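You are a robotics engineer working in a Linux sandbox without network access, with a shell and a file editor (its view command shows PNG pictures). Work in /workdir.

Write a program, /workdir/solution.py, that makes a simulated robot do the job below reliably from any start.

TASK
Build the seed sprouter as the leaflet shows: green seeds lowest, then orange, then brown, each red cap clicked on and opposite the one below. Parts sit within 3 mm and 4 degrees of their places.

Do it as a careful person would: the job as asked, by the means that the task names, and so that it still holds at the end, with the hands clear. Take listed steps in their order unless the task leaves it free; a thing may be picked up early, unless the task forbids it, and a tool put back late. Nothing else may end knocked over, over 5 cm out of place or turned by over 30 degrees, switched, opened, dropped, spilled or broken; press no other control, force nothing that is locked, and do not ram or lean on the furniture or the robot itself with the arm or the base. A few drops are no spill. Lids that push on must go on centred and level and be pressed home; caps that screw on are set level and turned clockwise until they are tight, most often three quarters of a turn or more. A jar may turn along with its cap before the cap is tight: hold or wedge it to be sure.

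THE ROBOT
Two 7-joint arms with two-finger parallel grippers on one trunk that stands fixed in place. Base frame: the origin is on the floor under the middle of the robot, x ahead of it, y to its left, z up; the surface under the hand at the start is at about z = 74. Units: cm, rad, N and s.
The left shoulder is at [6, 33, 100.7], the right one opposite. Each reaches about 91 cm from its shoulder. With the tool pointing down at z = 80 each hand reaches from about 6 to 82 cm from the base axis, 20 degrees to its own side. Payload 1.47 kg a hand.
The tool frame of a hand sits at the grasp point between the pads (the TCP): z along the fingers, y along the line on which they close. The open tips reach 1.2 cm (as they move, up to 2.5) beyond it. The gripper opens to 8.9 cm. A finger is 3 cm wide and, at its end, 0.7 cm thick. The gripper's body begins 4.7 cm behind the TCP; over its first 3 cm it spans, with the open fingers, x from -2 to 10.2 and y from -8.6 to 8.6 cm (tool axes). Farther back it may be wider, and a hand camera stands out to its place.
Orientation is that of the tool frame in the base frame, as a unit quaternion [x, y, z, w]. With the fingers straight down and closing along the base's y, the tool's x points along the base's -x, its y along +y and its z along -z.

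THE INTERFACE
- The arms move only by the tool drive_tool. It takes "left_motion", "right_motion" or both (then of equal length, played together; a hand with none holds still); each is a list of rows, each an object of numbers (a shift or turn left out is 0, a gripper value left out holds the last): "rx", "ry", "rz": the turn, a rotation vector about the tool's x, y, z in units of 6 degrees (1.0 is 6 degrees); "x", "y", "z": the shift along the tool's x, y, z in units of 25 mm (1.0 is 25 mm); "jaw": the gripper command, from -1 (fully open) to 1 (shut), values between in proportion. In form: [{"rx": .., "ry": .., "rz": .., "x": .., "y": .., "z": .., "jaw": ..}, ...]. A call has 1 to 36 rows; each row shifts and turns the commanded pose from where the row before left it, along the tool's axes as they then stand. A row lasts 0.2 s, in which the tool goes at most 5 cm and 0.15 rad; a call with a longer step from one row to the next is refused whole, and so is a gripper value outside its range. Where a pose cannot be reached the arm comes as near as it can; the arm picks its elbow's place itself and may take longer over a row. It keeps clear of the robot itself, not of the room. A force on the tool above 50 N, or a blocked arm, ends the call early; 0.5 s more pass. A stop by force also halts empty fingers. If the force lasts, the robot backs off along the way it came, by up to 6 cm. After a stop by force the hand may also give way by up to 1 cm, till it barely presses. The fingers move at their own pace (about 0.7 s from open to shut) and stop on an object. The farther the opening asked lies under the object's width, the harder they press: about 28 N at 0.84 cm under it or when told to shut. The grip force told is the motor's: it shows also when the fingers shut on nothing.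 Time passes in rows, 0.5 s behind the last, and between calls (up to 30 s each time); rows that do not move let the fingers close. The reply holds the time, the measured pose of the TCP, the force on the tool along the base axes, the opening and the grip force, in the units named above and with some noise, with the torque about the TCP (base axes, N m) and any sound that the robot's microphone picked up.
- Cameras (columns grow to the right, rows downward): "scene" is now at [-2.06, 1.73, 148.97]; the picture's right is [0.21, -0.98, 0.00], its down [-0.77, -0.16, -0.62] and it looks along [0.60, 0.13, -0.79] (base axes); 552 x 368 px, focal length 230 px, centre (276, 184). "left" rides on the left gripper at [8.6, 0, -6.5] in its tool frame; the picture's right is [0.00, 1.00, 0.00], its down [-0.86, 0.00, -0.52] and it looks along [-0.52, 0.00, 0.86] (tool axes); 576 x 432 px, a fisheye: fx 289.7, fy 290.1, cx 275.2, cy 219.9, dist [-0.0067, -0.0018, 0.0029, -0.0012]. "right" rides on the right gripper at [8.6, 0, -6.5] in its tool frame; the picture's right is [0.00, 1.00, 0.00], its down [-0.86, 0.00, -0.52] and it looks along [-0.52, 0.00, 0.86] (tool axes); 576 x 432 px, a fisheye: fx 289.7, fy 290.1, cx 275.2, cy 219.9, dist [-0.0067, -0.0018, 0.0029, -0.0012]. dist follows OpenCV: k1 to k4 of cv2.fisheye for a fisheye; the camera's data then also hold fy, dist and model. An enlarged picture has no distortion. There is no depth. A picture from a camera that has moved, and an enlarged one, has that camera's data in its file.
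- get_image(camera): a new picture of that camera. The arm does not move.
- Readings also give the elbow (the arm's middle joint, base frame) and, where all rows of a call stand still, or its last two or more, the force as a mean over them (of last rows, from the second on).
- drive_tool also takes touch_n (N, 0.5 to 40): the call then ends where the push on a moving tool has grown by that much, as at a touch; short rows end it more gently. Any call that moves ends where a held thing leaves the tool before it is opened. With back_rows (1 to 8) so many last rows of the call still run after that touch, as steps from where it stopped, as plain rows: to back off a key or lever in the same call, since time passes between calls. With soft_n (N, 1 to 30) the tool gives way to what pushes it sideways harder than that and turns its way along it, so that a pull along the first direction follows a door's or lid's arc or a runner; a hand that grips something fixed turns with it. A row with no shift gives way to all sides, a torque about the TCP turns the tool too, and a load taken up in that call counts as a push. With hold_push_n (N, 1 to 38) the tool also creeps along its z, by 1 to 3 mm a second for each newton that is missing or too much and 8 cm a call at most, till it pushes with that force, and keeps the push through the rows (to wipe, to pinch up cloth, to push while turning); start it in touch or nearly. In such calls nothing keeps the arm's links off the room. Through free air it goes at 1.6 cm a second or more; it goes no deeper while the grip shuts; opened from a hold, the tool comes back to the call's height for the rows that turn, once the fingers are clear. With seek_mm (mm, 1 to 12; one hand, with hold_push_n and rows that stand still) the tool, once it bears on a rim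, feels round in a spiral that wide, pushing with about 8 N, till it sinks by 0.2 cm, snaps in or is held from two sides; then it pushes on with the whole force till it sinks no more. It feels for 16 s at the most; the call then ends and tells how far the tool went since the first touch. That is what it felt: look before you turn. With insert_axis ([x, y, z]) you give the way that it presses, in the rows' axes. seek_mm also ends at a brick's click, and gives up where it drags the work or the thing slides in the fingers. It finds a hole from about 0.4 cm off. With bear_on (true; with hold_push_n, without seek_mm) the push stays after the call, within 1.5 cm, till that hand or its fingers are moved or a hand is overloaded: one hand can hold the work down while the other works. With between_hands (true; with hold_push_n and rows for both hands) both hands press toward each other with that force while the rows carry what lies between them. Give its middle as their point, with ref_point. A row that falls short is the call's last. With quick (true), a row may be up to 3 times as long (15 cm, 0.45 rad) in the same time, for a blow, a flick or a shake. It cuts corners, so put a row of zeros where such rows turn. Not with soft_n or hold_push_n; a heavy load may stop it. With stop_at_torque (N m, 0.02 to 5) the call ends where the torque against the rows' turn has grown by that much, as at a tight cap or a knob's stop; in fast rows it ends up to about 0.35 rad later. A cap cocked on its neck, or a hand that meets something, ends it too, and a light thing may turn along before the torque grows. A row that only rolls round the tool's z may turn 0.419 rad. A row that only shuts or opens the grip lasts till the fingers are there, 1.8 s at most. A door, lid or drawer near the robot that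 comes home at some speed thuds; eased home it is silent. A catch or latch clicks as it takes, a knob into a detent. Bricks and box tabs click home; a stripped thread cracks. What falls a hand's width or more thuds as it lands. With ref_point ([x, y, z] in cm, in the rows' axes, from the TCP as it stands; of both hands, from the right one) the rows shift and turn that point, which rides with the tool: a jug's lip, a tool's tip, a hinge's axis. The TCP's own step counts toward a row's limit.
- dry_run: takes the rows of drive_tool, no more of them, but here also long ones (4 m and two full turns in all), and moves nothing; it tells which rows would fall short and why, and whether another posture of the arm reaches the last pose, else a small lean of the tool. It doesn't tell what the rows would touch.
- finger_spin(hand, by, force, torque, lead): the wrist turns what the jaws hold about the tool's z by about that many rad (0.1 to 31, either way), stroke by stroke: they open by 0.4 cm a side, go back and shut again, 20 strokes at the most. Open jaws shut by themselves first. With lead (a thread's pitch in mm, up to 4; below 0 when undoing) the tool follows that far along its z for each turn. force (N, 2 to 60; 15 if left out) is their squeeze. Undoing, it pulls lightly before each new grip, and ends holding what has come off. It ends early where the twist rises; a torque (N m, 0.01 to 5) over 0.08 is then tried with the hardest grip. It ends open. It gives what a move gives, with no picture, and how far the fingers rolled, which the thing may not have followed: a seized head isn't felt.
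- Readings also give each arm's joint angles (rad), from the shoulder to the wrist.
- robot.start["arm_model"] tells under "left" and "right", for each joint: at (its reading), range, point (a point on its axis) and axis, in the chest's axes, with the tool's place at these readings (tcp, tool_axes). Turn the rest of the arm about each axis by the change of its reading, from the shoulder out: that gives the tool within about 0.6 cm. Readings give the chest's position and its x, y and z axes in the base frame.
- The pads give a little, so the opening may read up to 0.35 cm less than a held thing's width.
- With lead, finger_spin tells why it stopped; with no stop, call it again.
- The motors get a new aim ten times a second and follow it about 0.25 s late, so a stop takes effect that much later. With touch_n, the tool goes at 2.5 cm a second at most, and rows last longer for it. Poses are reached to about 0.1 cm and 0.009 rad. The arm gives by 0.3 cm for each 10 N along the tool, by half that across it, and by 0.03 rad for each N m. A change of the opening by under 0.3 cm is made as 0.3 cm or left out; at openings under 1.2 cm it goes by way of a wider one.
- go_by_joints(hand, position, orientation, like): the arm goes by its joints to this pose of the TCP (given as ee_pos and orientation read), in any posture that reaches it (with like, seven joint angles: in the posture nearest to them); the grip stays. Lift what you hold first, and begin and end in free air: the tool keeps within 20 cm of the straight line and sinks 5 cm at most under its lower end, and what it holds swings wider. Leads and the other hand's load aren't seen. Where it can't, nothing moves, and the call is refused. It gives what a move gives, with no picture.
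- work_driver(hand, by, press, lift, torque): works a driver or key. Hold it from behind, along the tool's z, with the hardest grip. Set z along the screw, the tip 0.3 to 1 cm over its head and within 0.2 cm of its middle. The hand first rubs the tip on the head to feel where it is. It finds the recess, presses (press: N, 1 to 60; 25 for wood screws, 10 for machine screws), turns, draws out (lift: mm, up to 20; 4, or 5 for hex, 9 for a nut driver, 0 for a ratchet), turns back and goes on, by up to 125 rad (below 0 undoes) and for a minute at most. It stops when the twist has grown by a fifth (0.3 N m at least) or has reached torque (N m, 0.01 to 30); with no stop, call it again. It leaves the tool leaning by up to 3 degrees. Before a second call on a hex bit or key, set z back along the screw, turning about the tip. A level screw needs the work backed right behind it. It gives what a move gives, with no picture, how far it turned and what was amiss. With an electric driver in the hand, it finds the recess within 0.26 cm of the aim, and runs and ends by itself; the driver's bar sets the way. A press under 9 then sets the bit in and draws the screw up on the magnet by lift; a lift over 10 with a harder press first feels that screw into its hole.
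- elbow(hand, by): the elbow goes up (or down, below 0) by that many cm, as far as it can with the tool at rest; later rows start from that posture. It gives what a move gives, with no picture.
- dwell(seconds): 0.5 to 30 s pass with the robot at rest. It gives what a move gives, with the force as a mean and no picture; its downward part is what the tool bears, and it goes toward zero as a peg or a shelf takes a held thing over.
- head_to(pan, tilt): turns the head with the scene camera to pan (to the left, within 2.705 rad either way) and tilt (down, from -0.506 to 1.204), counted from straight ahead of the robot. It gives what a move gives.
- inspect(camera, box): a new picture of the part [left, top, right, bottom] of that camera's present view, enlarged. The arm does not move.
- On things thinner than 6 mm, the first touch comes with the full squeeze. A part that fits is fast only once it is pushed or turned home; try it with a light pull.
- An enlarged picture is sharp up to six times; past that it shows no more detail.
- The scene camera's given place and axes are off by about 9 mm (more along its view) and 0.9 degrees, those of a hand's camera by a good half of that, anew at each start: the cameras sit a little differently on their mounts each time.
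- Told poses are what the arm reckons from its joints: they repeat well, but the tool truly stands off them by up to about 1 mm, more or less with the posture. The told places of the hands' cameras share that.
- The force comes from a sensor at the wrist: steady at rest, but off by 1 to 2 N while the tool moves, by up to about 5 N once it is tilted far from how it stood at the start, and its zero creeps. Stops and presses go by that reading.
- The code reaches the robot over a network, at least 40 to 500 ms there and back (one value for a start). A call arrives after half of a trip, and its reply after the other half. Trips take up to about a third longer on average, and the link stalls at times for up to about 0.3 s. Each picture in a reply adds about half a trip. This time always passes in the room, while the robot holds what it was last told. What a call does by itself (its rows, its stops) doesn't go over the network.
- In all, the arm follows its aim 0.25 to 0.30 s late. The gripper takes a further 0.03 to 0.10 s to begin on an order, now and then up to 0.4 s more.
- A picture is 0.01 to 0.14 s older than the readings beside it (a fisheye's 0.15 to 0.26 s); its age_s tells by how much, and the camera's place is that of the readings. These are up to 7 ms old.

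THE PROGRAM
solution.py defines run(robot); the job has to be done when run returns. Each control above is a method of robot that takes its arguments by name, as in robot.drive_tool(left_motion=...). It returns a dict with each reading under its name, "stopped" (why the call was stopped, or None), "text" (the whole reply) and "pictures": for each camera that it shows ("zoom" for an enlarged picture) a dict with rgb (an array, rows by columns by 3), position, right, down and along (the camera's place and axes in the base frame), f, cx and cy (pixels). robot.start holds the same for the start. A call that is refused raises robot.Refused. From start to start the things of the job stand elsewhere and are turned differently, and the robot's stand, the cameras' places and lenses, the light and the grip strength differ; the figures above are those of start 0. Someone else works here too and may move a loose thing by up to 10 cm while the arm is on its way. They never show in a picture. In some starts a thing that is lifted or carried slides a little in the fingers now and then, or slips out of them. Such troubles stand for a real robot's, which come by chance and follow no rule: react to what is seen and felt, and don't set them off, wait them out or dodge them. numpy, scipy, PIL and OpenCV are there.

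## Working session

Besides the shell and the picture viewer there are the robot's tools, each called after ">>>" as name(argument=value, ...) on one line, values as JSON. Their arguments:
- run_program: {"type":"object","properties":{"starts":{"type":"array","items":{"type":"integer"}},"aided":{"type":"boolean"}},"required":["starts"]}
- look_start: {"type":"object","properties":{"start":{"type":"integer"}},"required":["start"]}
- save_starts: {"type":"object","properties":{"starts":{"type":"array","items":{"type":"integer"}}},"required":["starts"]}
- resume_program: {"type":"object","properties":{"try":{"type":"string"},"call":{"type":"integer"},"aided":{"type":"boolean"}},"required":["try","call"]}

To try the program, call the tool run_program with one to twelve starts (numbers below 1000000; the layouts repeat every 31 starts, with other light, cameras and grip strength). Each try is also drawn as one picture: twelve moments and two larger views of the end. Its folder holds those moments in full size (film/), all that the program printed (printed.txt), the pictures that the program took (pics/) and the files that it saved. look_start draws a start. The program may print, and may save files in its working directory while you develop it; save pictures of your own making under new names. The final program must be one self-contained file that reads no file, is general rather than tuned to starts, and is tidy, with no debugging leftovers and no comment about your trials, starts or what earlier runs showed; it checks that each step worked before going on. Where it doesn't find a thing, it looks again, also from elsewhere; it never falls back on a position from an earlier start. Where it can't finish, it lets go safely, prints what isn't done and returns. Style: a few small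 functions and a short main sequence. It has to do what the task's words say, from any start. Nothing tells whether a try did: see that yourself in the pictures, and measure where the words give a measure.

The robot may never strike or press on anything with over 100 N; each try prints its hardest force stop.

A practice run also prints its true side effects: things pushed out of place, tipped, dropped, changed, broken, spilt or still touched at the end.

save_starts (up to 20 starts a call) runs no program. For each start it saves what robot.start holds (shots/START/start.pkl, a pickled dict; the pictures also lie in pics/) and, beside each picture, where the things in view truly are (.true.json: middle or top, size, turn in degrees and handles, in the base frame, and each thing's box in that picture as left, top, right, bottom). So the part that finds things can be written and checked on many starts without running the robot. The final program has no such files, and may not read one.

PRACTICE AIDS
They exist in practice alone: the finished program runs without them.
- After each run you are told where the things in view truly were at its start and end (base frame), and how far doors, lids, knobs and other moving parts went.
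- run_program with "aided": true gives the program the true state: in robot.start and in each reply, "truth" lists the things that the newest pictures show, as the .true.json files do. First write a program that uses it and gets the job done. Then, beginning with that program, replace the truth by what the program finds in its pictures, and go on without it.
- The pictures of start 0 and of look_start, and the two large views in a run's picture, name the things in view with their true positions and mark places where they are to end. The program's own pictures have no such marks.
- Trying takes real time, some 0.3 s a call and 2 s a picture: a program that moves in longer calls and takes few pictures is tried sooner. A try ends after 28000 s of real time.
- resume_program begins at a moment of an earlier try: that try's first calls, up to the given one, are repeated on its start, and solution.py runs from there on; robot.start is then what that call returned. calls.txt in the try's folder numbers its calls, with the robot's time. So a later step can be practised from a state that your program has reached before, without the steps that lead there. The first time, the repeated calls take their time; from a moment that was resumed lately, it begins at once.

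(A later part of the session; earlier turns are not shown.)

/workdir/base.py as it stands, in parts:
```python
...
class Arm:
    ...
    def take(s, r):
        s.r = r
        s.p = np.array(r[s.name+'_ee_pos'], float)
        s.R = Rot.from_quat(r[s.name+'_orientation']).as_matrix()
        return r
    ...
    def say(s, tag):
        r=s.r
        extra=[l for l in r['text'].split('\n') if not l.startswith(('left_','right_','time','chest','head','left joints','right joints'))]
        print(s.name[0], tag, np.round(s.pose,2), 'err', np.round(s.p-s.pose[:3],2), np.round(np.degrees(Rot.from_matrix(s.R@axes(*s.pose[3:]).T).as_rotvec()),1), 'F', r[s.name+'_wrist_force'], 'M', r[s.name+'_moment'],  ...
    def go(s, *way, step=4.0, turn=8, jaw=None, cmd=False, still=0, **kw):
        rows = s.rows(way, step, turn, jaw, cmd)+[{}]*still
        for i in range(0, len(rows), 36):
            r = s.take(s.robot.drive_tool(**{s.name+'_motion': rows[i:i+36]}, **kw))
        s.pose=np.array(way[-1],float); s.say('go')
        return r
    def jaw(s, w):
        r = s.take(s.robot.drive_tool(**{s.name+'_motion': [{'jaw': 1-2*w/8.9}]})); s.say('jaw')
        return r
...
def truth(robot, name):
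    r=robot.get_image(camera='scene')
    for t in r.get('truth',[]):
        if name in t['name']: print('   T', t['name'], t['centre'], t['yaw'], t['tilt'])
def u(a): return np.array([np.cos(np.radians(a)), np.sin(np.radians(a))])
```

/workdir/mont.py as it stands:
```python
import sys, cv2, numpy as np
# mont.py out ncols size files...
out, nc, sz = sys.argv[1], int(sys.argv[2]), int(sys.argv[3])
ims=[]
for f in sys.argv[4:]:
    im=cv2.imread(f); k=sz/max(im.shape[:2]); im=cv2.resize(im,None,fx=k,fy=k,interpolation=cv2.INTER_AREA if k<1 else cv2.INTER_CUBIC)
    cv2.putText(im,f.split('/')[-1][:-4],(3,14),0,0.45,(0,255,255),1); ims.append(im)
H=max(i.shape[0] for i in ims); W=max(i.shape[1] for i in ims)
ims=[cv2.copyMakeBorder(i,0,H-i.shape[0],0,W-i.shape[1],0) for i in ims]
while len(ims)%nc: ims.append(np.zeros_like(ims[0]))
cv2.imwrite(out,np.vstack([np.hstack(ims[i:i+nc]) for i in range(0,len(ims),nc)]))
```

```bash
cd /workdir; sed -n '10,45p' runs/006_start0/printed.txt | sed 's/ M \[[^]]*\]//; s/stopped in row.*asked;.*got/TOUCH/' | cut -c1-300; cd runs/006_start0/pics; F=($(ls *.png | tail -n +4)); echo ${F[@]}; python3 /workdir/mont.py /workdir/a.png 4 380 ${F[@]:1:3} ${F[@]:7:5};  python3 /workdir/mont.py /workdir/b.png 4 380 ${F[@]:14:5} ${F[@]:20:3}
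```

```text
cap
r go [  48.6    -9.91   84.94 -114.    -12.  ] err [-0.01 -0.05 -0.02] [-0.1 -0.1 -0. ] F [0.0, 0.0, -0.1] o 3.08 0.0
r go [  48.6    -9.91   77.64 -114.    -12.  ] err [0.   0.04 0.12] [-0.1 -0.1 -0. ] F [0.2, 0.1, 0.0] o 3.08 0.0
r jaw [  48.6    -9.91   77.64 -114.    -12.  ] err [-0.03  0.03  0.09] [-0.1 -0.1 -0. ] F [0.1, -0.1, 0.0] o 1.8 28.3
r go [  48.6    -9.91   87.94 -114.    -12.  ] err [ 0.07 -0.04  0.01] [0.2 0.1 0. ] F [0.0, 0.0, 0.0] o 1.8 27.8
r go [ 33.    10.26  87.3  -90.    68.  ] err [-0.02  0.01  0.06] [-0.2  0.4  0.1] F [-0.1, -0.1, 0.1] o 1.8 27.7
   q [1.44, 0.176, -0.675, 2.498, 2.105, 0.958, -2.601] elbow [ 10.4 -24.3 128.8] j6 [ 29.2 -10.1 102.8] j7 [33.  -3.5 93.1]
r go [ 33.    10.26  78.3  -90.    68.  ] err [0.04 0.03 0.  ] [-0.1 -0.   0.1] F [0.0, 0.3, 0.1] o 1.8 27.5
   q [1.342, 0.511, -0.585, 2.449, 2.276, 1.208, -2.742] elbow [ 12.9 -16.  124.1] j6 [ 30.1 -10.   94.1] j7 [33.1 -3.6 84. ]
r go [ 33.    10.26  76.1  -90.    68.  ] err [0.1  0.03 0.56] [-0.1 -0.   0.1] F [-0.1, -0.5, 0.7] o 1.8 27.9 TOUCH
   q [1.346, 0.578, -0.586, 2.433, 2.306, 1.253, -2.752] elbow [ 13.2 -14.5 122.9] j6 [30.2 -9.9 92.5] j7 [33.1 -3.6 82.3]
r jaw [ 33.    10.26  76.1  -90.    68.  ] err [0.1  0.04 0.56] [-0.1 -0.   0.1] F [-0.1, 0.1, 0.2] o 4.0 0.0
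r go [ 35. -30. 100. -90.   0.] err [-0.29 -0.06 -0.18] [ 0.5 -0.3 -0.3] F [0.0, 0.1, 0.1] o 4.0 0.1
   T siphon cap [33.1, 11.8, 75.2] -90.0 0
   T siphon cap [41.0, -16.6, 74.9] -98.0 89
   T siphon cap [60.9, -10.1, 75.7] 48.0 90
l go [33.1  11.8  82.   87.67  0.  ] err [-0.04 -0.03  0.04] [-0.1  0.2 -0.3] F [-0.1, -0.4, 0.0] o 3.08 0.0
l go [33.1  11.8  77.2  87.67  0.  ] err [ 0.    0.   -0.01] [-0.  -0.2  0.4] F [0.1, -0.1, 0.3] o 3.08 0.0
l jaw [33.1  11.8  77.2  87.67  0.  ] err [0. 0. 0.] [-0.  -0.2  0.4] F [0.0, 0.0, 0.1] o 1.8 27.8
l go [64.27 21.98 84.   87.67  0.  ] err [ 0.04 -0.06  0.01] [ 0.2  0.1 -0.2] F [0.1, 0.1, 0.0] o 1.8 28.4
l go [64.27 21.98 81.   87.67  0.  ] err [ 0.03 -0.08  0.98] [-0.2 -0.1 -0.2] F [0.1, 0.1, 0.4] o 1.8 27.6 TOUCH
l push8 [64.27 21.98 81.   87.67  0.  ] err [ 0.06 -0.1   0.97] [-0.2 -0.1 -0.2] F [-4.4, 1.0, 8.1] o 1.8 27.6
l push15 [64.27 21.98 81.   87.67  0.  ] err [ 0.08 -0.1   0.96] [-0.3 -0.2 -0.2] F [-7.6, 0.9, 14.3] o 1.8 27.7
l push22 [64.27 21.98 81.   87.67  0.  ] err [ 0.07 -0.1   0.95] [-0.3 -0.4 -0.1] F [-10.1, 1.8, 21.4] o 1.8 27.5
l push30 [64.27 21.98 81.   87.67  0.  ] err [ 0.13 -0.17  0.16] [-0.1 -0.2 -0.1] F [-15.0, 2.7, 30.5] o 1.8 27.5
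l jaw [64.27 21.98 81.   87.67  0.  ] err [ 0.19 -0.17  0.17] [-0.2 -0.1 -0.1] F [-0.1, 0.2, 0.1] o 3.0 0.0
l go [64.27 21.98 92.   87.67  0.  ] err [-0.18  0.08 -1.89] [0.2 0.1 0.4] F [0.3, 0.1, -0.4] o 3.0 0.0
   T siphon cap [64.4, 21.8, 80.0] -87.0 0
   T siphon cap [41.0, -16.6, 74.9] -98.0 89
grid
l go [ 46.8    1.76  83.   117.39   0.  ] err [-0.04  0.02  0.01] [-0.3  0.  -0.3] F [0.4, 0.0, 0.3] o 3.0 0.1
l go [ 46.8    1.76  78.1  117.39   0.  ] err [-0.01  0.02 -0.02] [0.2 0.1 0.1] F [-0.1, -0.4, -0.2] o 3.0 0.0
l jaw [ 46.8    1.76  78.1  117.39   0.  ] err [-0.01  0.01  0.01] [0.1 0.2 0.1] F [-0.7, -0.8, 0.6] o 1.6 28.4
l go [ 64.13  18.58  86.5  177.67   0.  ] err [-0.08 -0.02  0.08] [ 0.1 -0.3  0. ] F [0.4, 0.2, -0.6] o 1.6 28.3
l go [ 64.13  18.58  81.   177.67   0.  ] err [-0.07  0.    4.79] [0.  0.2 0. ] F [-0.3, -0.1, 0.0] o 1.6 28.2 TOUCH
l jaw [ 64.13  18.58  81.   177.67   0.  ] err [-0.07  0.    4.78] [0.  0.2 0. ] F [0.0, 0.0, -0.1] o 2.56 0.0
017_right.png 023_scene.png 025_right.png 027_right.png 030_scene.png 031_scene.png 033_left.png 037_left.png 040_left.png 042_left.png 049_left.png 052_left.png 053_scene.png 055_left.png 059_left.png 062_left.png 064_left.png 068_left.png 069_scene.png 074_left.png 076_left.png 079_left.png 082_left.png 083_scene.png
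```

View /workdir/a.png

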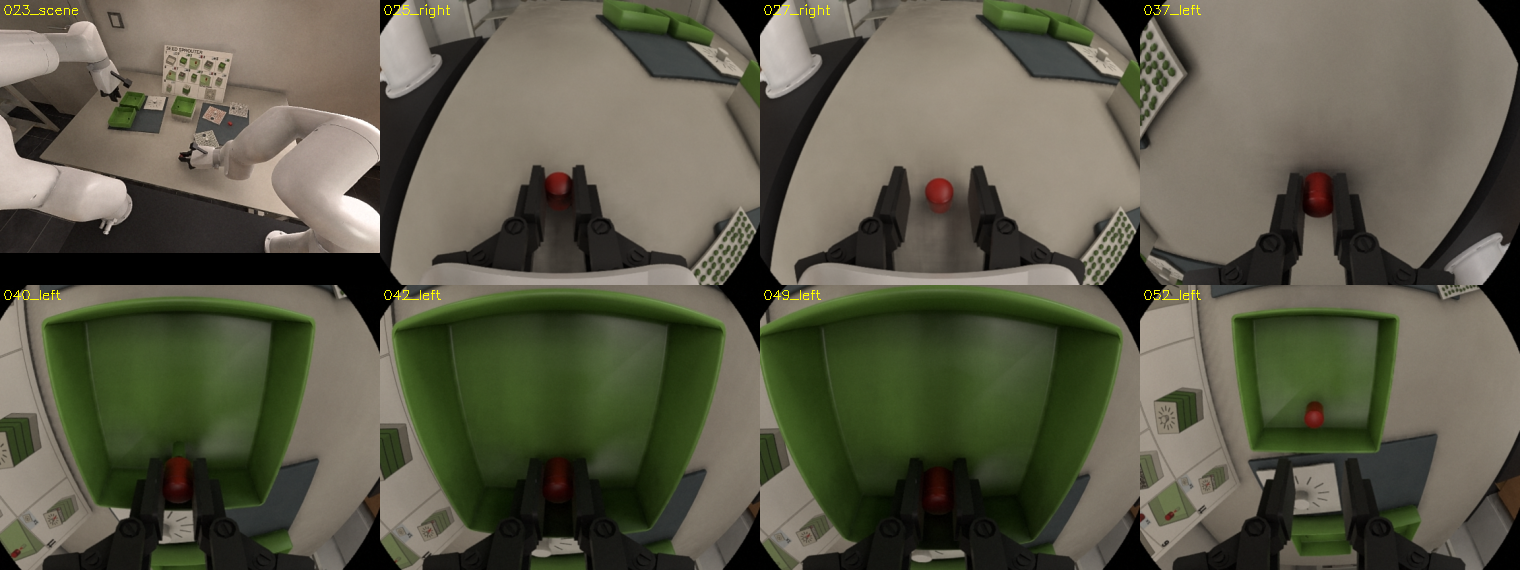

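View /workdir/b.png

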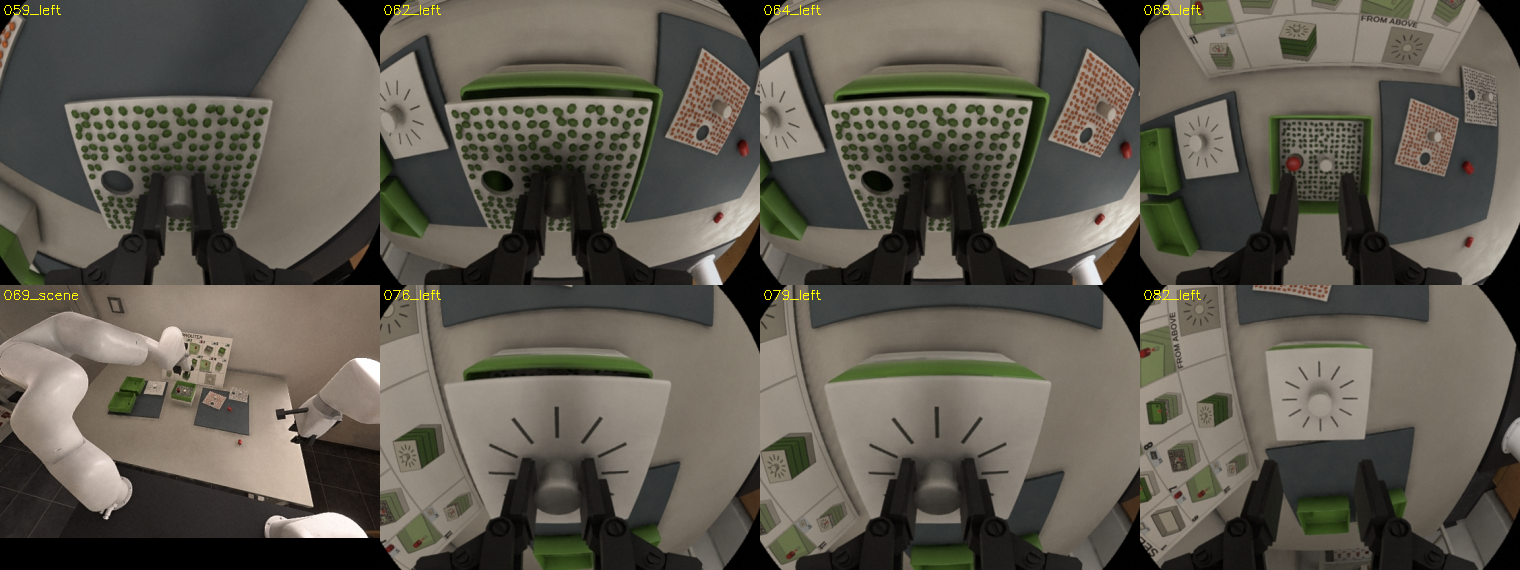

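```bash
cd /workdir; sed -n '24,42p' runs/006_start0/calls.txt; grep -i -c -E "click|sound" runs/006_start0/printed.txt
```

```text
24 47.4 s get_image
25 51.2 s drive_tool
26 51.4 s get_image
27 53.7 s drive_tool
28 54.8 s drive_tool
29 55.0 s get_image
30 59.4 s drive_tool
31 59.6 s get_image
32 63.0 s drive_tool
33 63.2 s get_image
34 65.6 s drive_tool
35 67.9 s drive_tool
36 70.2 s drive_tool
37 72.5 s drive_tool
38 72.7 s get_image
39 74.9 s drive_tool
40 76.6 s drive_tool
41 76.8 s get_image
42 77.1 s get_image
0
```

```bash
cd /workdir; cat > exp.py <<'EOF'
def run(robot):
    L, R = Arm(robot,'left'), Arm(robot,'right')
    b=np.array([64.132,18.585]); y=87.67
    g=b+3.4*u(87.67)
    L.pose=np.array([*g,84,y,0])
    L.go([*g,83.6,y,0])
    for i in range(13):
        r=L.take(robot.drive_tool(left_motion=[{'z':0.06},{},{}])); L.say('step')
    print(r.keys())
    for i in range(5):
        r=L.take(robot.drive_tool(left_motion=[{'z':0.06},{},{}])); L.say('step')
    print(r['text'])
    for i in range(7):
        r=L.take(robot.drive_tool(left_motion=[{'z':-0.1},{},{}])); L.say('up')
    truth(robot,'cap'); truth(robot,'tier')
    robot.get_image(camera='left')
EOF
cat base.py exp.py > solution.py
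```

```text
(no output)
```

>>> resume_program(try="006_start0", call=31, aided=true)

```text
start 0: the program ran to its end; ended at 94 s after 29 calls; force stops 0; side effects: sprout cap0 is still touched; picture: runs/007_start0/film.png
truly, at the start (base frame, cm): drip bowl middle [64.2, 18.5, 76.2], turned -92.0 degrees; sprouting tier middle [50.3, 51.8, 77.1], turned -83.0 degrees; bean seed grid middle [46.8, 1.7, 76.1], turned 28.0 degrees; sprouting tier middle [49.0, 35.1, 77.1], turned 124.0 degrees; lentil seed grid middle [66.2, -0.4, 76.1], turned 163.0 degrees; sprouting tier middle [64.4, 52.0, 77.1], turned 3.0 degrees; radish seed grid middle [74.4, -14.8, 76.1], turned 87.0 degrees; sprouter lid middle [67.5, 38.4, 76.4], turned -83.0 degrees; siphon cap middle [48.2, -10.8, 75.7], turned 66.0 degrees; siphon cap middle [41.0, -16.6, 74.9], turned -98.0 degrees; siphon cap middle [60.9, -10.1, 75.7], turned 48.0 degrees; seed board middle [61.0, -6.5, 74.4], turned -90.0 degrees; tier board middle [58.9, 45.1, 74.4], turned -83.0 degrees
truly, at the end (base frame, cm): drip bowl middle [64.1, 18.5, 76.2], turned -92.0 degrees; sprouting tier middle [50.3, 51.8, 77.1], turned -83.0 degrees; bean seed grid middle [46.8, 1.7, 76.1], turned 28.0 degrees; sprouting tier middle [64.1, 18.5, 80.2], turned 88.0 degrees; lentil seed grid middle [66.2, -0.4, 76.1], turned 163.0 degrees; sprouting tier middle [64.4, 52.0, 77.1], turned 3.0 degrees; radish seed grid middle [74.4, -14.8, 76.1], turned 87.0 degrees; sprouter lid middle [67.5, 38.4, 76.4], turned -83.0 degrees; siphon cap middle [64.2, 22.0, 80.6], turned -90.0 degrees; siphon cap middle [41.0, -16.6, 74.9], turned -98.0 degrees; siphon cap middle [60.9, -10.1, 75.7], turned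 48.0 degrees; sprouter leaflet middle [88.0, 16.7, 87.3], turned -91.0 degrees; tier board middle [58.9, 45.1, 74.4], turned -83.0 degrees; seed board middle [61.0, -6.5, 74.4], turned -90.0 degrees
27 21.98 83.6  87.67  0.  ] err [ 0.03 -0.03 -1.65] [-0.3 -0.3 -0.1] F [-4.6, 0.6, 12.2] M [0.0, 0.11, 0.0] o 1.8 28.1
l step [64.27 21.98 83.6  87.67  0.  ] err [ 0.04 -0.03 -1.65] [-0.3 -0.3 -0.1] F [-5.3, 0.5, 13.7] M [0.06, 0.14, 0.0] o 1.8 27.8
l step [64.27 21.98 83.6  87.67  0.  ] err [ 0.05 -0.03 -1.65] [-0.2 -0.3 -0.1] F [-7.2, 1.2, 16.9] M [0.02, 0.18, 0.0] o 1.8 28.2
time: 84.2
left_ee_pos: [64.32, 21.95, 81.95]
left_orientation: [-0.692, 0.722, -0.003, 0.001]
left_wrist_force: [-7.2, 1.2, 16.9]
left_mean force: [-7.2, 1.07, 16.75]
left_moment: [0.02, 0.18, 0.0]
left_opening: 1.8
left_grip_force: 28.2
left_joint angles: [0.112, 0.578, 0.087, 1.688, -0.058, 0.874, -1.393]
left_elbow: [26.2, 30.29, 122.38]
right_ee_pos: [34.68, -30.07, 99.87]
right_orientation: [0.709, 0.705, 0.002, -0.001]
right_wrist_force: [-0.1, 0.2, -0.1]
right_mean force: [0.02, 0.06, -0.17]
right_moment: [-0.03, -0.01, -0.02]
right_opening: 4.0
right_grip_force: 0.0
right_joint angles: [0.419, -0.684, -0.257, 2.522, -0.162, 1.288, -1.3]
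right_elbow: [-6.8, -40.1, 126.6]
left joints allow a turn about the tool's z of: [2.094, -5.061]
chest position: [-0.07, -0.01, 100.71]
chest axes: [[1.0, 0.0, 0.0005], [0.0, 1.0, 0.0001], [-0.0005, -0.0001, 1.0]]
head pan, tilt: [0.211, 0.904]
l up [64.27 21.98 83.6  87.67  0.  ] err [ 0.09 -0.04 -1.64] [-0.3 -0.3 -0.1] F [-4.7, 0.5, 12.3] M [0.02, 0.09, 0.0] o 1.8 28.0
l up [64.27 21.98 83.6  87.67  0.  ] err [ 0.09 -0.04 -1.64] [-0.3 -0.3 -0.1] F [-2.9, 0.2, 9.0] M [-0.01, 0.04, 0.0] o 1.8 27.9
l up [64.27 21.98 83.6  87.67  0.  ] err [ 0.09 -0.03 -1.63] [-0.3 -0.3 -0.1] F [-0.3, -0.2, 4.3] M [-0.01, -0.04, 0.0] o 1.8 27.5
l up [64.27 21.98 83.6  87.67  0.  ] err [ 0.01 -0.   -1.64] [-0.3 -0.2 -0.1] F [0.7, -0.9, 2.5] M [-0.01, -0.06, 0.0] o 1.8 27.8
l up [64.27 21.98 83.6  87.67  0.  ] err [-0.03  0.04 -1.46] [-0.2 -0.1 -0.2] F [-0.2, -0.6, 0.2] M [0.08, -0.04, 0.0] o 1.8 28.3
l up [64.27 21.98 83.6  87.67  0.  ] err [-0.04  0.01 -1.26] [-0.2 -0.1 -0.2] F [0.0, 0.0, 0.2] M [-0.01, 0.01, 0.0] o 1.8 27.9
l up [64.27 21.98 83.6  87.67  0.  ] err [-0.04  0.02 -0.96] [-0.2 -0.1 -0.2] F [0.0, -0.2, 0.1] M [0.03, 0.01, 0.01] o 1.8 27.8
   T siphon cap [64.2, 21.9, 80.6] -90.0 0
   T siphon cap [41.0, -16.6, 74.9] -98.0 89
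   T siphon cap [60.9, -10.1, 75.7] 48.0 90
   T sprouting tier [50.3, 51.8, 77.1] -83.0 0
   T sprouting tier [64.1, 18.5, 80.2] 88.0 0
   T sprouting tier [64.4, 52.0, 77.1] 3.0 0
   T tier board [58.9, 45.1, 74.4] -83.0 0
```

```bash
cd /workdir; head -17 runs/007_start0/printed.txt | sed 's/\[[-0-9. ]*\] err/err/' | cut -c1-600
```

```text
l go err [ 0.04  0.01 -0.03] [-0.2 -0.1 -0.1] F [0.2, 0.1, 0.3] M [-0.02, 0.02, 0.01] o 1.8 27.6
l step err [ 0.01  0.04 -0.13] [-0.2 -0.1 -0.1] F [0.2, 0.3, 0.0] M [-0.03, 0.04, 0.02] o 1.8 27.7
l step err [-0.06 -0.01 -0.34] [-0.2 -0.1 -0.1] F [0.5, -0.6, 0.1] M [0.04, 0.06, 0.01] o 1.8 28.1
l step err [-0.01 -0.04 -0.4 ] [-0.2 -0.1 -0.1] F [0.6, -0.8, 0.7] M [-0.03, 0.04, 0.01] o 1.8 27.6
l step err [-0.04 -0.01 -0.64] [-0.2  0.  -0.1] F [0.0, -0.1, -0.2] M [0.0, 0.0, 0.0] o 1.8 27.7
l step err [-0.01 -0.03 -0.72] [-0.2 -0.1 -0.1] F [0.1, 0.1, 0.0] M [-0.01, 0.01, 0.0] o 1.8 27.9
l step err [-0.   -0.03 -0.93] [-0.2 -0.1 -0.1] F [0.4, 0.1, 0.1] M [0.0, 0.07, -0.02] o 1.8 28.0
l step err [-0.01 -0.02 -1.05] [-0.2 -0.1 -0.1] F [0.3, -0.1, 0.3] M [0.02, 0.05, 0.0] o 1.8 27.9
l step err [-0.   -0.02 -1.25] [-0.2 -0.1 -0.1] F [0.0, 0.3, -0.2] M [-0.04, 0.01, 0.0] o 1.8 27.7
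l step err [ 0.01 -0.02 -1.33] [-0.2 -0.1 -0.1] F [0.0, 0.2, 0.0] M [-0.03, 0.0, 0.0] o 1.8 28.2
l step err [ 0.01 -0.01 -1.53] [-0.2 -0.1 -0.1] F [0.0, 0.1, 0.1] M [-0.03, -0.01, 0.0] o 1.8 28.2
l step err [-0.   -0.01 -1.63] [-0.2 -0.1 -0.1] F [-0.1, 0.0, 0.3] M [-0.01, -0.03, 0.0] o 1.8 27.6
l step err [ 0.02 -0.02 -1.64] [-0.2 -0.1 -0.1] F [-1.3, 0.2, 3.3] M [0.01, -0.01, 0.0] o 1.8 28.2
l step err [ 0.02 -0.02 -1.64] [-0.3 -0.2 -0.1] F [-2.2, -0.4, 4.7] M [-0.01, 0.0, 0.0] o 1.8 27.7
dict_keys(['stopped', 'text', 'time', 'left_ee_pos', 'left_orientation', 'left_wrist_force', 'left_mean force', 'left_moment', 'left_opening', 'left_grip_force', 'left_joint angles', 'left_elbow', 'right_ee_pos', 'right_orientation', 'right_wrist_force', 'right_mean force', 'right_moment', 'right_opening', 'right_grip_force', 'right_joint angles', 'right_elbow', "left joints allow a turn about the tool's z of", 'chest position', 'chest axes', 'head pan, tilt', 'truth', 'pictures'])
l step err [ 0.03 -0.03 -1.64] [-0.3 -0.2 -0.1] F [-4.0, -0.1, 8.1] M [0.02, 0.05, 0.01] o 1.8 27.6
l step err [ 0.03 -0.03 -1.64] [-0.3 -0.2 -0.1] F [-4.8, 0.0, 9.9] M [0.04, 0.1, 0.0] o 1.8 27.8
```

```bash
cd /workdir; cat > exp.py <<'EOF'
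def run(robot):
    L, R = Arm(robot,'left'), Arm(robot,'right')
    b=np.array([64.132,18.585]); y=87.67
    g=b+3.4*u(87.67)
    L.pose=np.array([*g,84,y,0])
    L.go([*g,83.6,y,0])
    L.go([*g,81.5,y,0],step=0.2,touch_n=3)
    L.jaw(3); L.go([*g,84.5,y,0]); truth(robot,'cap'); L.jaw(0)
    robot.inspect(camera='left',box=[225,230,325,330])
    L.go([*g,83,y,0],step=0.2,touch_n=3)
    for i in range(22):
        r=L.take(robot.drive_tool(left_motion=[{'z':0.06},{},{}])); L.say('step')
        if r['left_wrist_force'][2]>43 or r['stopped']: break
    print(r['stopped'])
    for i in range(3):
        r=L.take(robot.drive_tool(left_motion=[{'z':-0.2}]*3)); L.say('up')
    L.go([*g,84.5,y,0]); truth(robot,'cap'); robot.inspect(camera='left',box=[225,230,325,330])
    L.jaw(3); L.go([*g,82,y,0],step=1); L.jaw(0)
    for i in range(4):
        r=L.take(robot.drive_tool(left_motion=[{'z':-0.06},{},{}])); L.say('up')
    truth(robot,'cap'); truth(robot,'tier')
EOF
cat base.py exp.py > solution.py
```

```text
(no output)
```

>>> resume_program(try="006_start0", call=31, aided=true)

```text
start 0: the program ran to its end; ended at 111 s after 44 calls; force stops 1, the hardest at 50 N; side effects: sprout cap0 is still touched; picture: runs/008_start0/film.png
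truly, at the start (base frame, cm): drip bowl middle [64.2, 18.5, 76.2], turned -92.0 degrees; sprouting tier middle [50.3, 51.8, 77.1], turned -83.0 degrees; bean seed grid middle [46.8, 1.7, 76.1], turned 28.0 degrees; sprouting tier middle [49.0, 35.1, 77.1], turned 124.0 degrees; lentil seed grid middle [66.2, -0.4, 76.1], turned 163.0 degrees; sprouting tier middle [64.4, 52.0, 77.1], turned 3.0 degrees; radish seed grid middle [74.4, -14.8, 76.1], turned 87.0 degrees; sprouter lid middle [67.5, 38.4, 76.4], turned -83.0 degrees; siphon cap middle [48.2, -10.8, 75.7], turned 66.0 degrees; siphon cap middle [41.0, -16.6, 74.9], turned -98.0 degrees; siphon cap middle [60.9, -10.1, 75.7], turned 48.0 degrees; seed board middle [61.0, -6.5, 74.4], turned -90.0 degrees; tier board middle [58.9, 45.1, 74.4], turned -83.0 degrees
truly, at the end (base frame, cm): drip bowl middle [64.1, 18.4, 76.2], turned -92.0 degrees; sprouting tier middle [50.3, 51.8, 77.1], turned -83.0 degrees; bean seed grid middle [46.8, 1.7, 76.1], turned 28.0 degrees; sprouting tier middle [64.1, 18.4, 80.8], turned 88.0 degrees; lentil seed grid middle [66.2, -0.4, 76.1], turned 163.0 degrees; sprouting tier middle [64.4, 52.0, 77.1], turned 3.0 degrees; radish seed grid middle [74.4, -14.8, 76.1], turned 87.0 degrees; sprouter lid middle [67.5, 38.4, 76.4], turned -83.0 degrees; siphon cap middle [64.2, 21.8, 80.4], turned -85.0 degrees; siphon cap middle [41.0, -16.6, 74.9], turned -98.0 degrees; siphon cap middle [60.9, -10.1, 75.7], turned 48.0 degrees; sprouter leaflet middle [88.0, 16.7, 87.3], turned -91.0 degrees; tier board middle [58.9, 45.1, 74.4], turned -83.0 degrees; seed board middle [61.0, -6.5, 74.4], turned -90.0 degrees
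gs are from after the stop); the commanded pose is now the measured one
stopped in row 3 (left hand): the force on the tool passed its limit at 50 N (the readings are from after the stop); the commanded pose is now the measured one
l up [64.27 21.98 83.   87.67  0.  ] err [ 0.29 -0.01  1.9 ] [-0.6 -0.9  0.2] F [0.3, 0.1, 0.1] M [-0.01, 0.04, -0.01] o 0.0 22.2 stops so far: 1, the hardest at 50 N
l up [64.27 21.98 83.   87.67  0.  ] err [0.29 0.02 3.35] [-0.5 -0.8  0.2] F [0.0, 0.0, -0.5] M [0.01, 0.0, 0.0] o 0.0 21.9 stops so far: 1, the hardest at 50 N
l up [64.27 21.98 83.   87.67  0.  ] err [0.31 0.03 4.83] [-0.6 -0.9  0.2] F [0.3, 0.4, 0.0] M [-0.06, 0.05, -0.01] o 0.0 22.4 stops so far: 1, the hardest at 50 N
l go [64.27 21.98 84.5  87.67  0.  ] err [-0.01 -0.    0.01] [ 0.2 -0.   0.2] F [0.0, 0.2, -0.6] M [-0.03, 0.0, 0.0] o 0.0 21.9 stops so far: 1, the hardest at 50 N
   T siphon cap [64.4, 21.8, 79.8] -85.0 0
   T siphon cap [41.0, -16.6, 74.9] -98.0 89
   T siphon cap [60.9, -10.1, 75.7] 48.0 90
l jaw [64.27 21.98 84.5  87.67  0.  ] err [-0.02  0.02  0.06] [ 0.1 -0.1  0.2] F [-0.1, 0.4, 0.0] M [-0.06, -0.02, 0.0] o 3.0 0.0 stops so far: 1, the hardest at 50 N
l go [64.27 21.98 82.   87.67  0.  ] err [ 0.04 -0.01 -0.02] [ 0.1  0.4 -0.3] F [0.0, -0.1, -0.2] M [0.02, -0.01, 0.0] o 3.0 0.0 stops so far: 1, the hardest at 50 N
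l jaw [64.27 21.98 82.   87.67  0.  ] err [ 0.03 -0.01  0.  ] [ 0.1  0.4 -0.3] F [-0.3, 0.0, 0.4] M [0.02, 0.03, 0.01] o 1.76 28.3 stops so far: 1, the hardest at 50 N
l up [64.27 21.98 82.   87.67  0.  ] err [-0.01 -0.01  0.1 ] [ 0.1  0.4 -0.3] F [0.1, 0.0, -1.0] M [0.01, 0.0, 0.0] o 1.76 28.0 stops so far: 1, the hardest at 50 N
l up [64.27 21.98 82.   87.67  0.  ] err [-0.   -0.    0.28] [ 0.1  0.4 -0.3] F [0.3, 0.4, -1.2] M [-0.03, 0.04, 0.0] o 1.76 27.4 stops so far: 1, the hardest at 50 N
l up [64.27 21.98 82.   87.67  0.  ] err [-0.   -0.    0.41] [ 0.1  0.4 -0.3] F [0.3, 0.0, -1.1] M [0.03, 0.03, 0.0] o 1.76 28.2 stops so far: 1, the hardest at 50 N
l up [64.27 21.98 82.   87.67  0.  ] err [-0.   -0.    0.57] [ 0.1  0.4 -0.3] F [0.1, -0.1, -1.0] M [0.05, 0.01, 0.0] o 1.76 27.5 stops so far: 1, the hardest at 50 N
   T siphon cap [64.2, 21.8, 80.4] -85.0 0
   T siphon cap [41.0, -16.6, 74.9] -98.0 89
   T siphon cap [60.9, -10.1, 75.7] 48.0 90
   T sprouting tier [50.3, 51.8, 77.1] -83.0 0
   T sprouting tier [64.1, 18.4, 80.8] 88.0 0
   T sprouting tier [64.4, 52.0, 77.1] 3.0 0
   T tier board [58.9, 45.1, 74.4] -83.0 0
```

```bash
cd /workdir; cat runs/008_start0/printed.txt | sed 's/\[[-0-9. ]*\] err/err/; s/ M \[[^]]*\]//' | grep -v "74.9\|75.7" | cut -c1-200
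```

```text
l go err [-0.06 -0.01 -0.05] [-0.3  0.  -0.2] F [0.3, 0.1, 0.1] o 1.8 28.1
l go err [-0.01 -0.02  1.8 ] [ 0.2 -0.   0.2] F [0.2, 0.1, 0.0] o 1.8 28.2 stopped in row 4 (left hand): the force on the tool changed by as much as was asked; the commanded pose now lies on the row's
l jaw err [-0.01 -0.02  1.81] [ 0.2 -0.   0.2] F [0.2, 0.1, 0.1] o 3.0 0.0
l go err [-0.01  0.11 -0.02] [ 0.2 -0.   0.2] F [0.2, 0.3, -0.1] o 3.0 0.1
   T siphon cap [64.2, 21.8, 80.0] -85.0 0
l jaw err [-0.   0.1  0. ] [ 0.2 -0.  -0.3] F [0.3, 0.1, 0.1] o 0.0 21.9
l go err [ 0.04 -0.03  0.64] [-0.4 -0.1  0.2] F [0.0, 0.0, 0.8] o 0.0 22.0 stopped in row 7 (left hand): the force on the tool changed by as much as was asked; the commanded pose now lies on the row's
l step err [ 0.02 -0.05  0.63] [-0.4 -0.2  0.2] F [-0.3, 0.3, 3.4] o 0.0 22.1
l step err [ 0.06 -0.03  0.63] [-0.5 -0.2  0.2] F [-0.8, -0.1, 4.6] o 0.0 22.2
l step err [ 0.05 -0.02  0.63] [-0.6 -0.4  0.2] F [-0.1, -0.1, 5.7] o 0.0 21.8
l step err [ 0.07 -0.03  0.62] [-0.4 -0.2  0.2] F [-2.4, 1.3, 9.1] o 0.0 21.6
l step err [ 0.07 -0.02  0.61] [-0.5 -0.3  0.2] F [-2.6, 0.4, 10.6] o 0.0 22.2
l step err [ 0.09 -0.03  0.6 ] [-0.4 -0.4  0.2] F [-5.0, 2.0, 13.9] o 0.0 22.0
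l step err [ 0.14 -0.03  0.6 ] [-0.5 -0.3  0.2] F [-5.1, 1.4, 15.2] o 0.0 21.6
l step err [ 0.17 -0.03  0.58] [-0.5 -0.3  0.2] F [-6.6, 1.4, 18.0] o 0.0 22.2
l step err [ 0.19 -0.04  0.58] [-0.6 -0.6  0.2] F [-5.9, 1.5, 19.0] o 0.0 22.3
l step err [ 0.2  -0.04  0.56] [-0.6 -0.6  0.2] F [-6.6, 2.0, 20.5] o 0.0 21.6
l step err [ 0.21 -0.04  0.56] [-0.6 -0.6  0.2] F [-8.5, 2.2, 23.9] o 0.0 21.8
l step err [ 0.2  -0.01  0.47] [-0.5 -0.5  0.2] F [-9.7, 2.4, 24.5] o 0.0 21.9 heard: snap
l step err [ 0.21 -0.01  0.46] [-0.6 -0.6  0.2] F [-10.7, 2.6, 27.1] o 0.0 21.5
l step err [ 0.22 -0.01  0.46] [-0.6 -0.6  0.1] F [-11.3, 2.9, 28.8] o 0.0 22.1
l step err [ 0.24 -0.01  0.46] [-0.6 -0.6  0.1] F [-13.5, 3.2, 31.8] o 0.0 21.8
l step err [ 0.24 -0.04  0.49] [-0.6 -0.6  0.1] F [-14.7, 3.5, 33.7] o 0.0 21.9
l step err [ 0.23 -0.04  0.48] [-0.5 -0.8  0.1] F [-14.2, 3.6, 36.1] o 0.0 22.2
l step err [ 0.24 -0.04  0.48] [-0.5 -0.8  0.2] F [-15.0, 3.8, 37.6] o 0.0 22.3
l step err [ 0.25 -0.05  0.48] [-0.5 -0.8  0.2] F [-16.8, 4.2, 40.8] o 0.0 21.8
l step err [ 0.25 -0.05  0.48] [-0.5 -0.8  0.2] F [-17.9, 4.7, 42.2] o 0.0 21.9
l step err [ 0.29 -0.04  0.53] [-0.4 -0.7  0.1] F [-2.5, 0.3, 3.9] o 0.0 22.1 stops so far: 1, the hardest at 50 N stopped in row 3 (left hand): the force on the tool passed its limit at 50 N (the rea
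stopped in row 3 (left hand): the force on the tool passed its limit at 50 N (the readings are from after the stop); the commanded pose is now the measured one
l up err [ 0.29 -0.01  1.9 ] [-0.6 -0.9  0.2] F [0.3, 0.1, 0.1] o 0.0 22.2 stops so far: 1, the hardest at 50 N
l up err [0.29 0.02 3.35] [-0.5 -0.8  0.2] F [0.0, 0.0, -0.5] o 0.0 21.9 stops so far: 1, the hardest at 50 N
l up err [0.31 0.03 4.83] [-0.6 -0.9  0.2] F [0.3, 0.4, 0.0] o 0.0 22.4 stops so far: 1, the hardest at 50 N
l go err [-0.01 -0.    0.01] [ 0.2 -0.   0.2] F [0.0, 0.2, -0.6] o 0.0 21.9 stops so far: 1, the hardest at 50 N
   T siphon cap [64.4, 21.8, 79.8] -85.0 0
l jaw err [-0.02  0.02  0.06] [ 0.1 -0.1  0.2] F [-0.1, 0.4, 0.0] o 3.0 0.0 stops so far: 1, the hardest at 50 N
l go err [ 0.04 -0.01 -0.02] [ 0.1  0.4 -0.3] F [0.0, -0.1, -0.2] o 3.0 0.0 stops so far: 1, the hardest at 50 N
l jaw err [ 0.03 -0.01  0.  ] [ 0.1  0.4 -0.3] F [-0.3, 0.0, 0.4] o 1.76 28.3 stops so far: 1, the hardest at 50 N
l up err [-0.01 -0.01  0.1 ] [ 0.1  0.4 -0.3] F [0.1, 0.0, -1.0] o 1.76 28.0 stops so far: 1, the hardest at 50 N
l up err [-0.   -0.    0.28] [ 0.1  0.4 -0.3] F [0.3, 0.4, -1.2] o 1.76 27.4 stops so far: 1, the hardest at 50 N
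l up err [-0.   -0.    0.41] [ 0.1  0.4 -0.3] F [0.3, 0.0, -1.1] o 1.76 28.2 stops so far: 1, the hardest at 50 N
l up err [-0.   -0.    0.57] [ 0.1  0.4 -0.3] F [0.1, -0.1, -1.0] o 1.76 27.5 stops so far: 1, the hardest at 50 N
   T siphon cap [64.2, 21.8, 80.4] -85.0 0
   T sprouting tier [50.3, 51.8, 77.1] -83.0 0
   T sprouting tier [64.1, 18.4, 80.8] 88.0 0
   T sprouting tier [64.4, 52.0, 77.1] 3.0 0
   T tier board [58.9, 45.1, 74.4] -83.0 0
```

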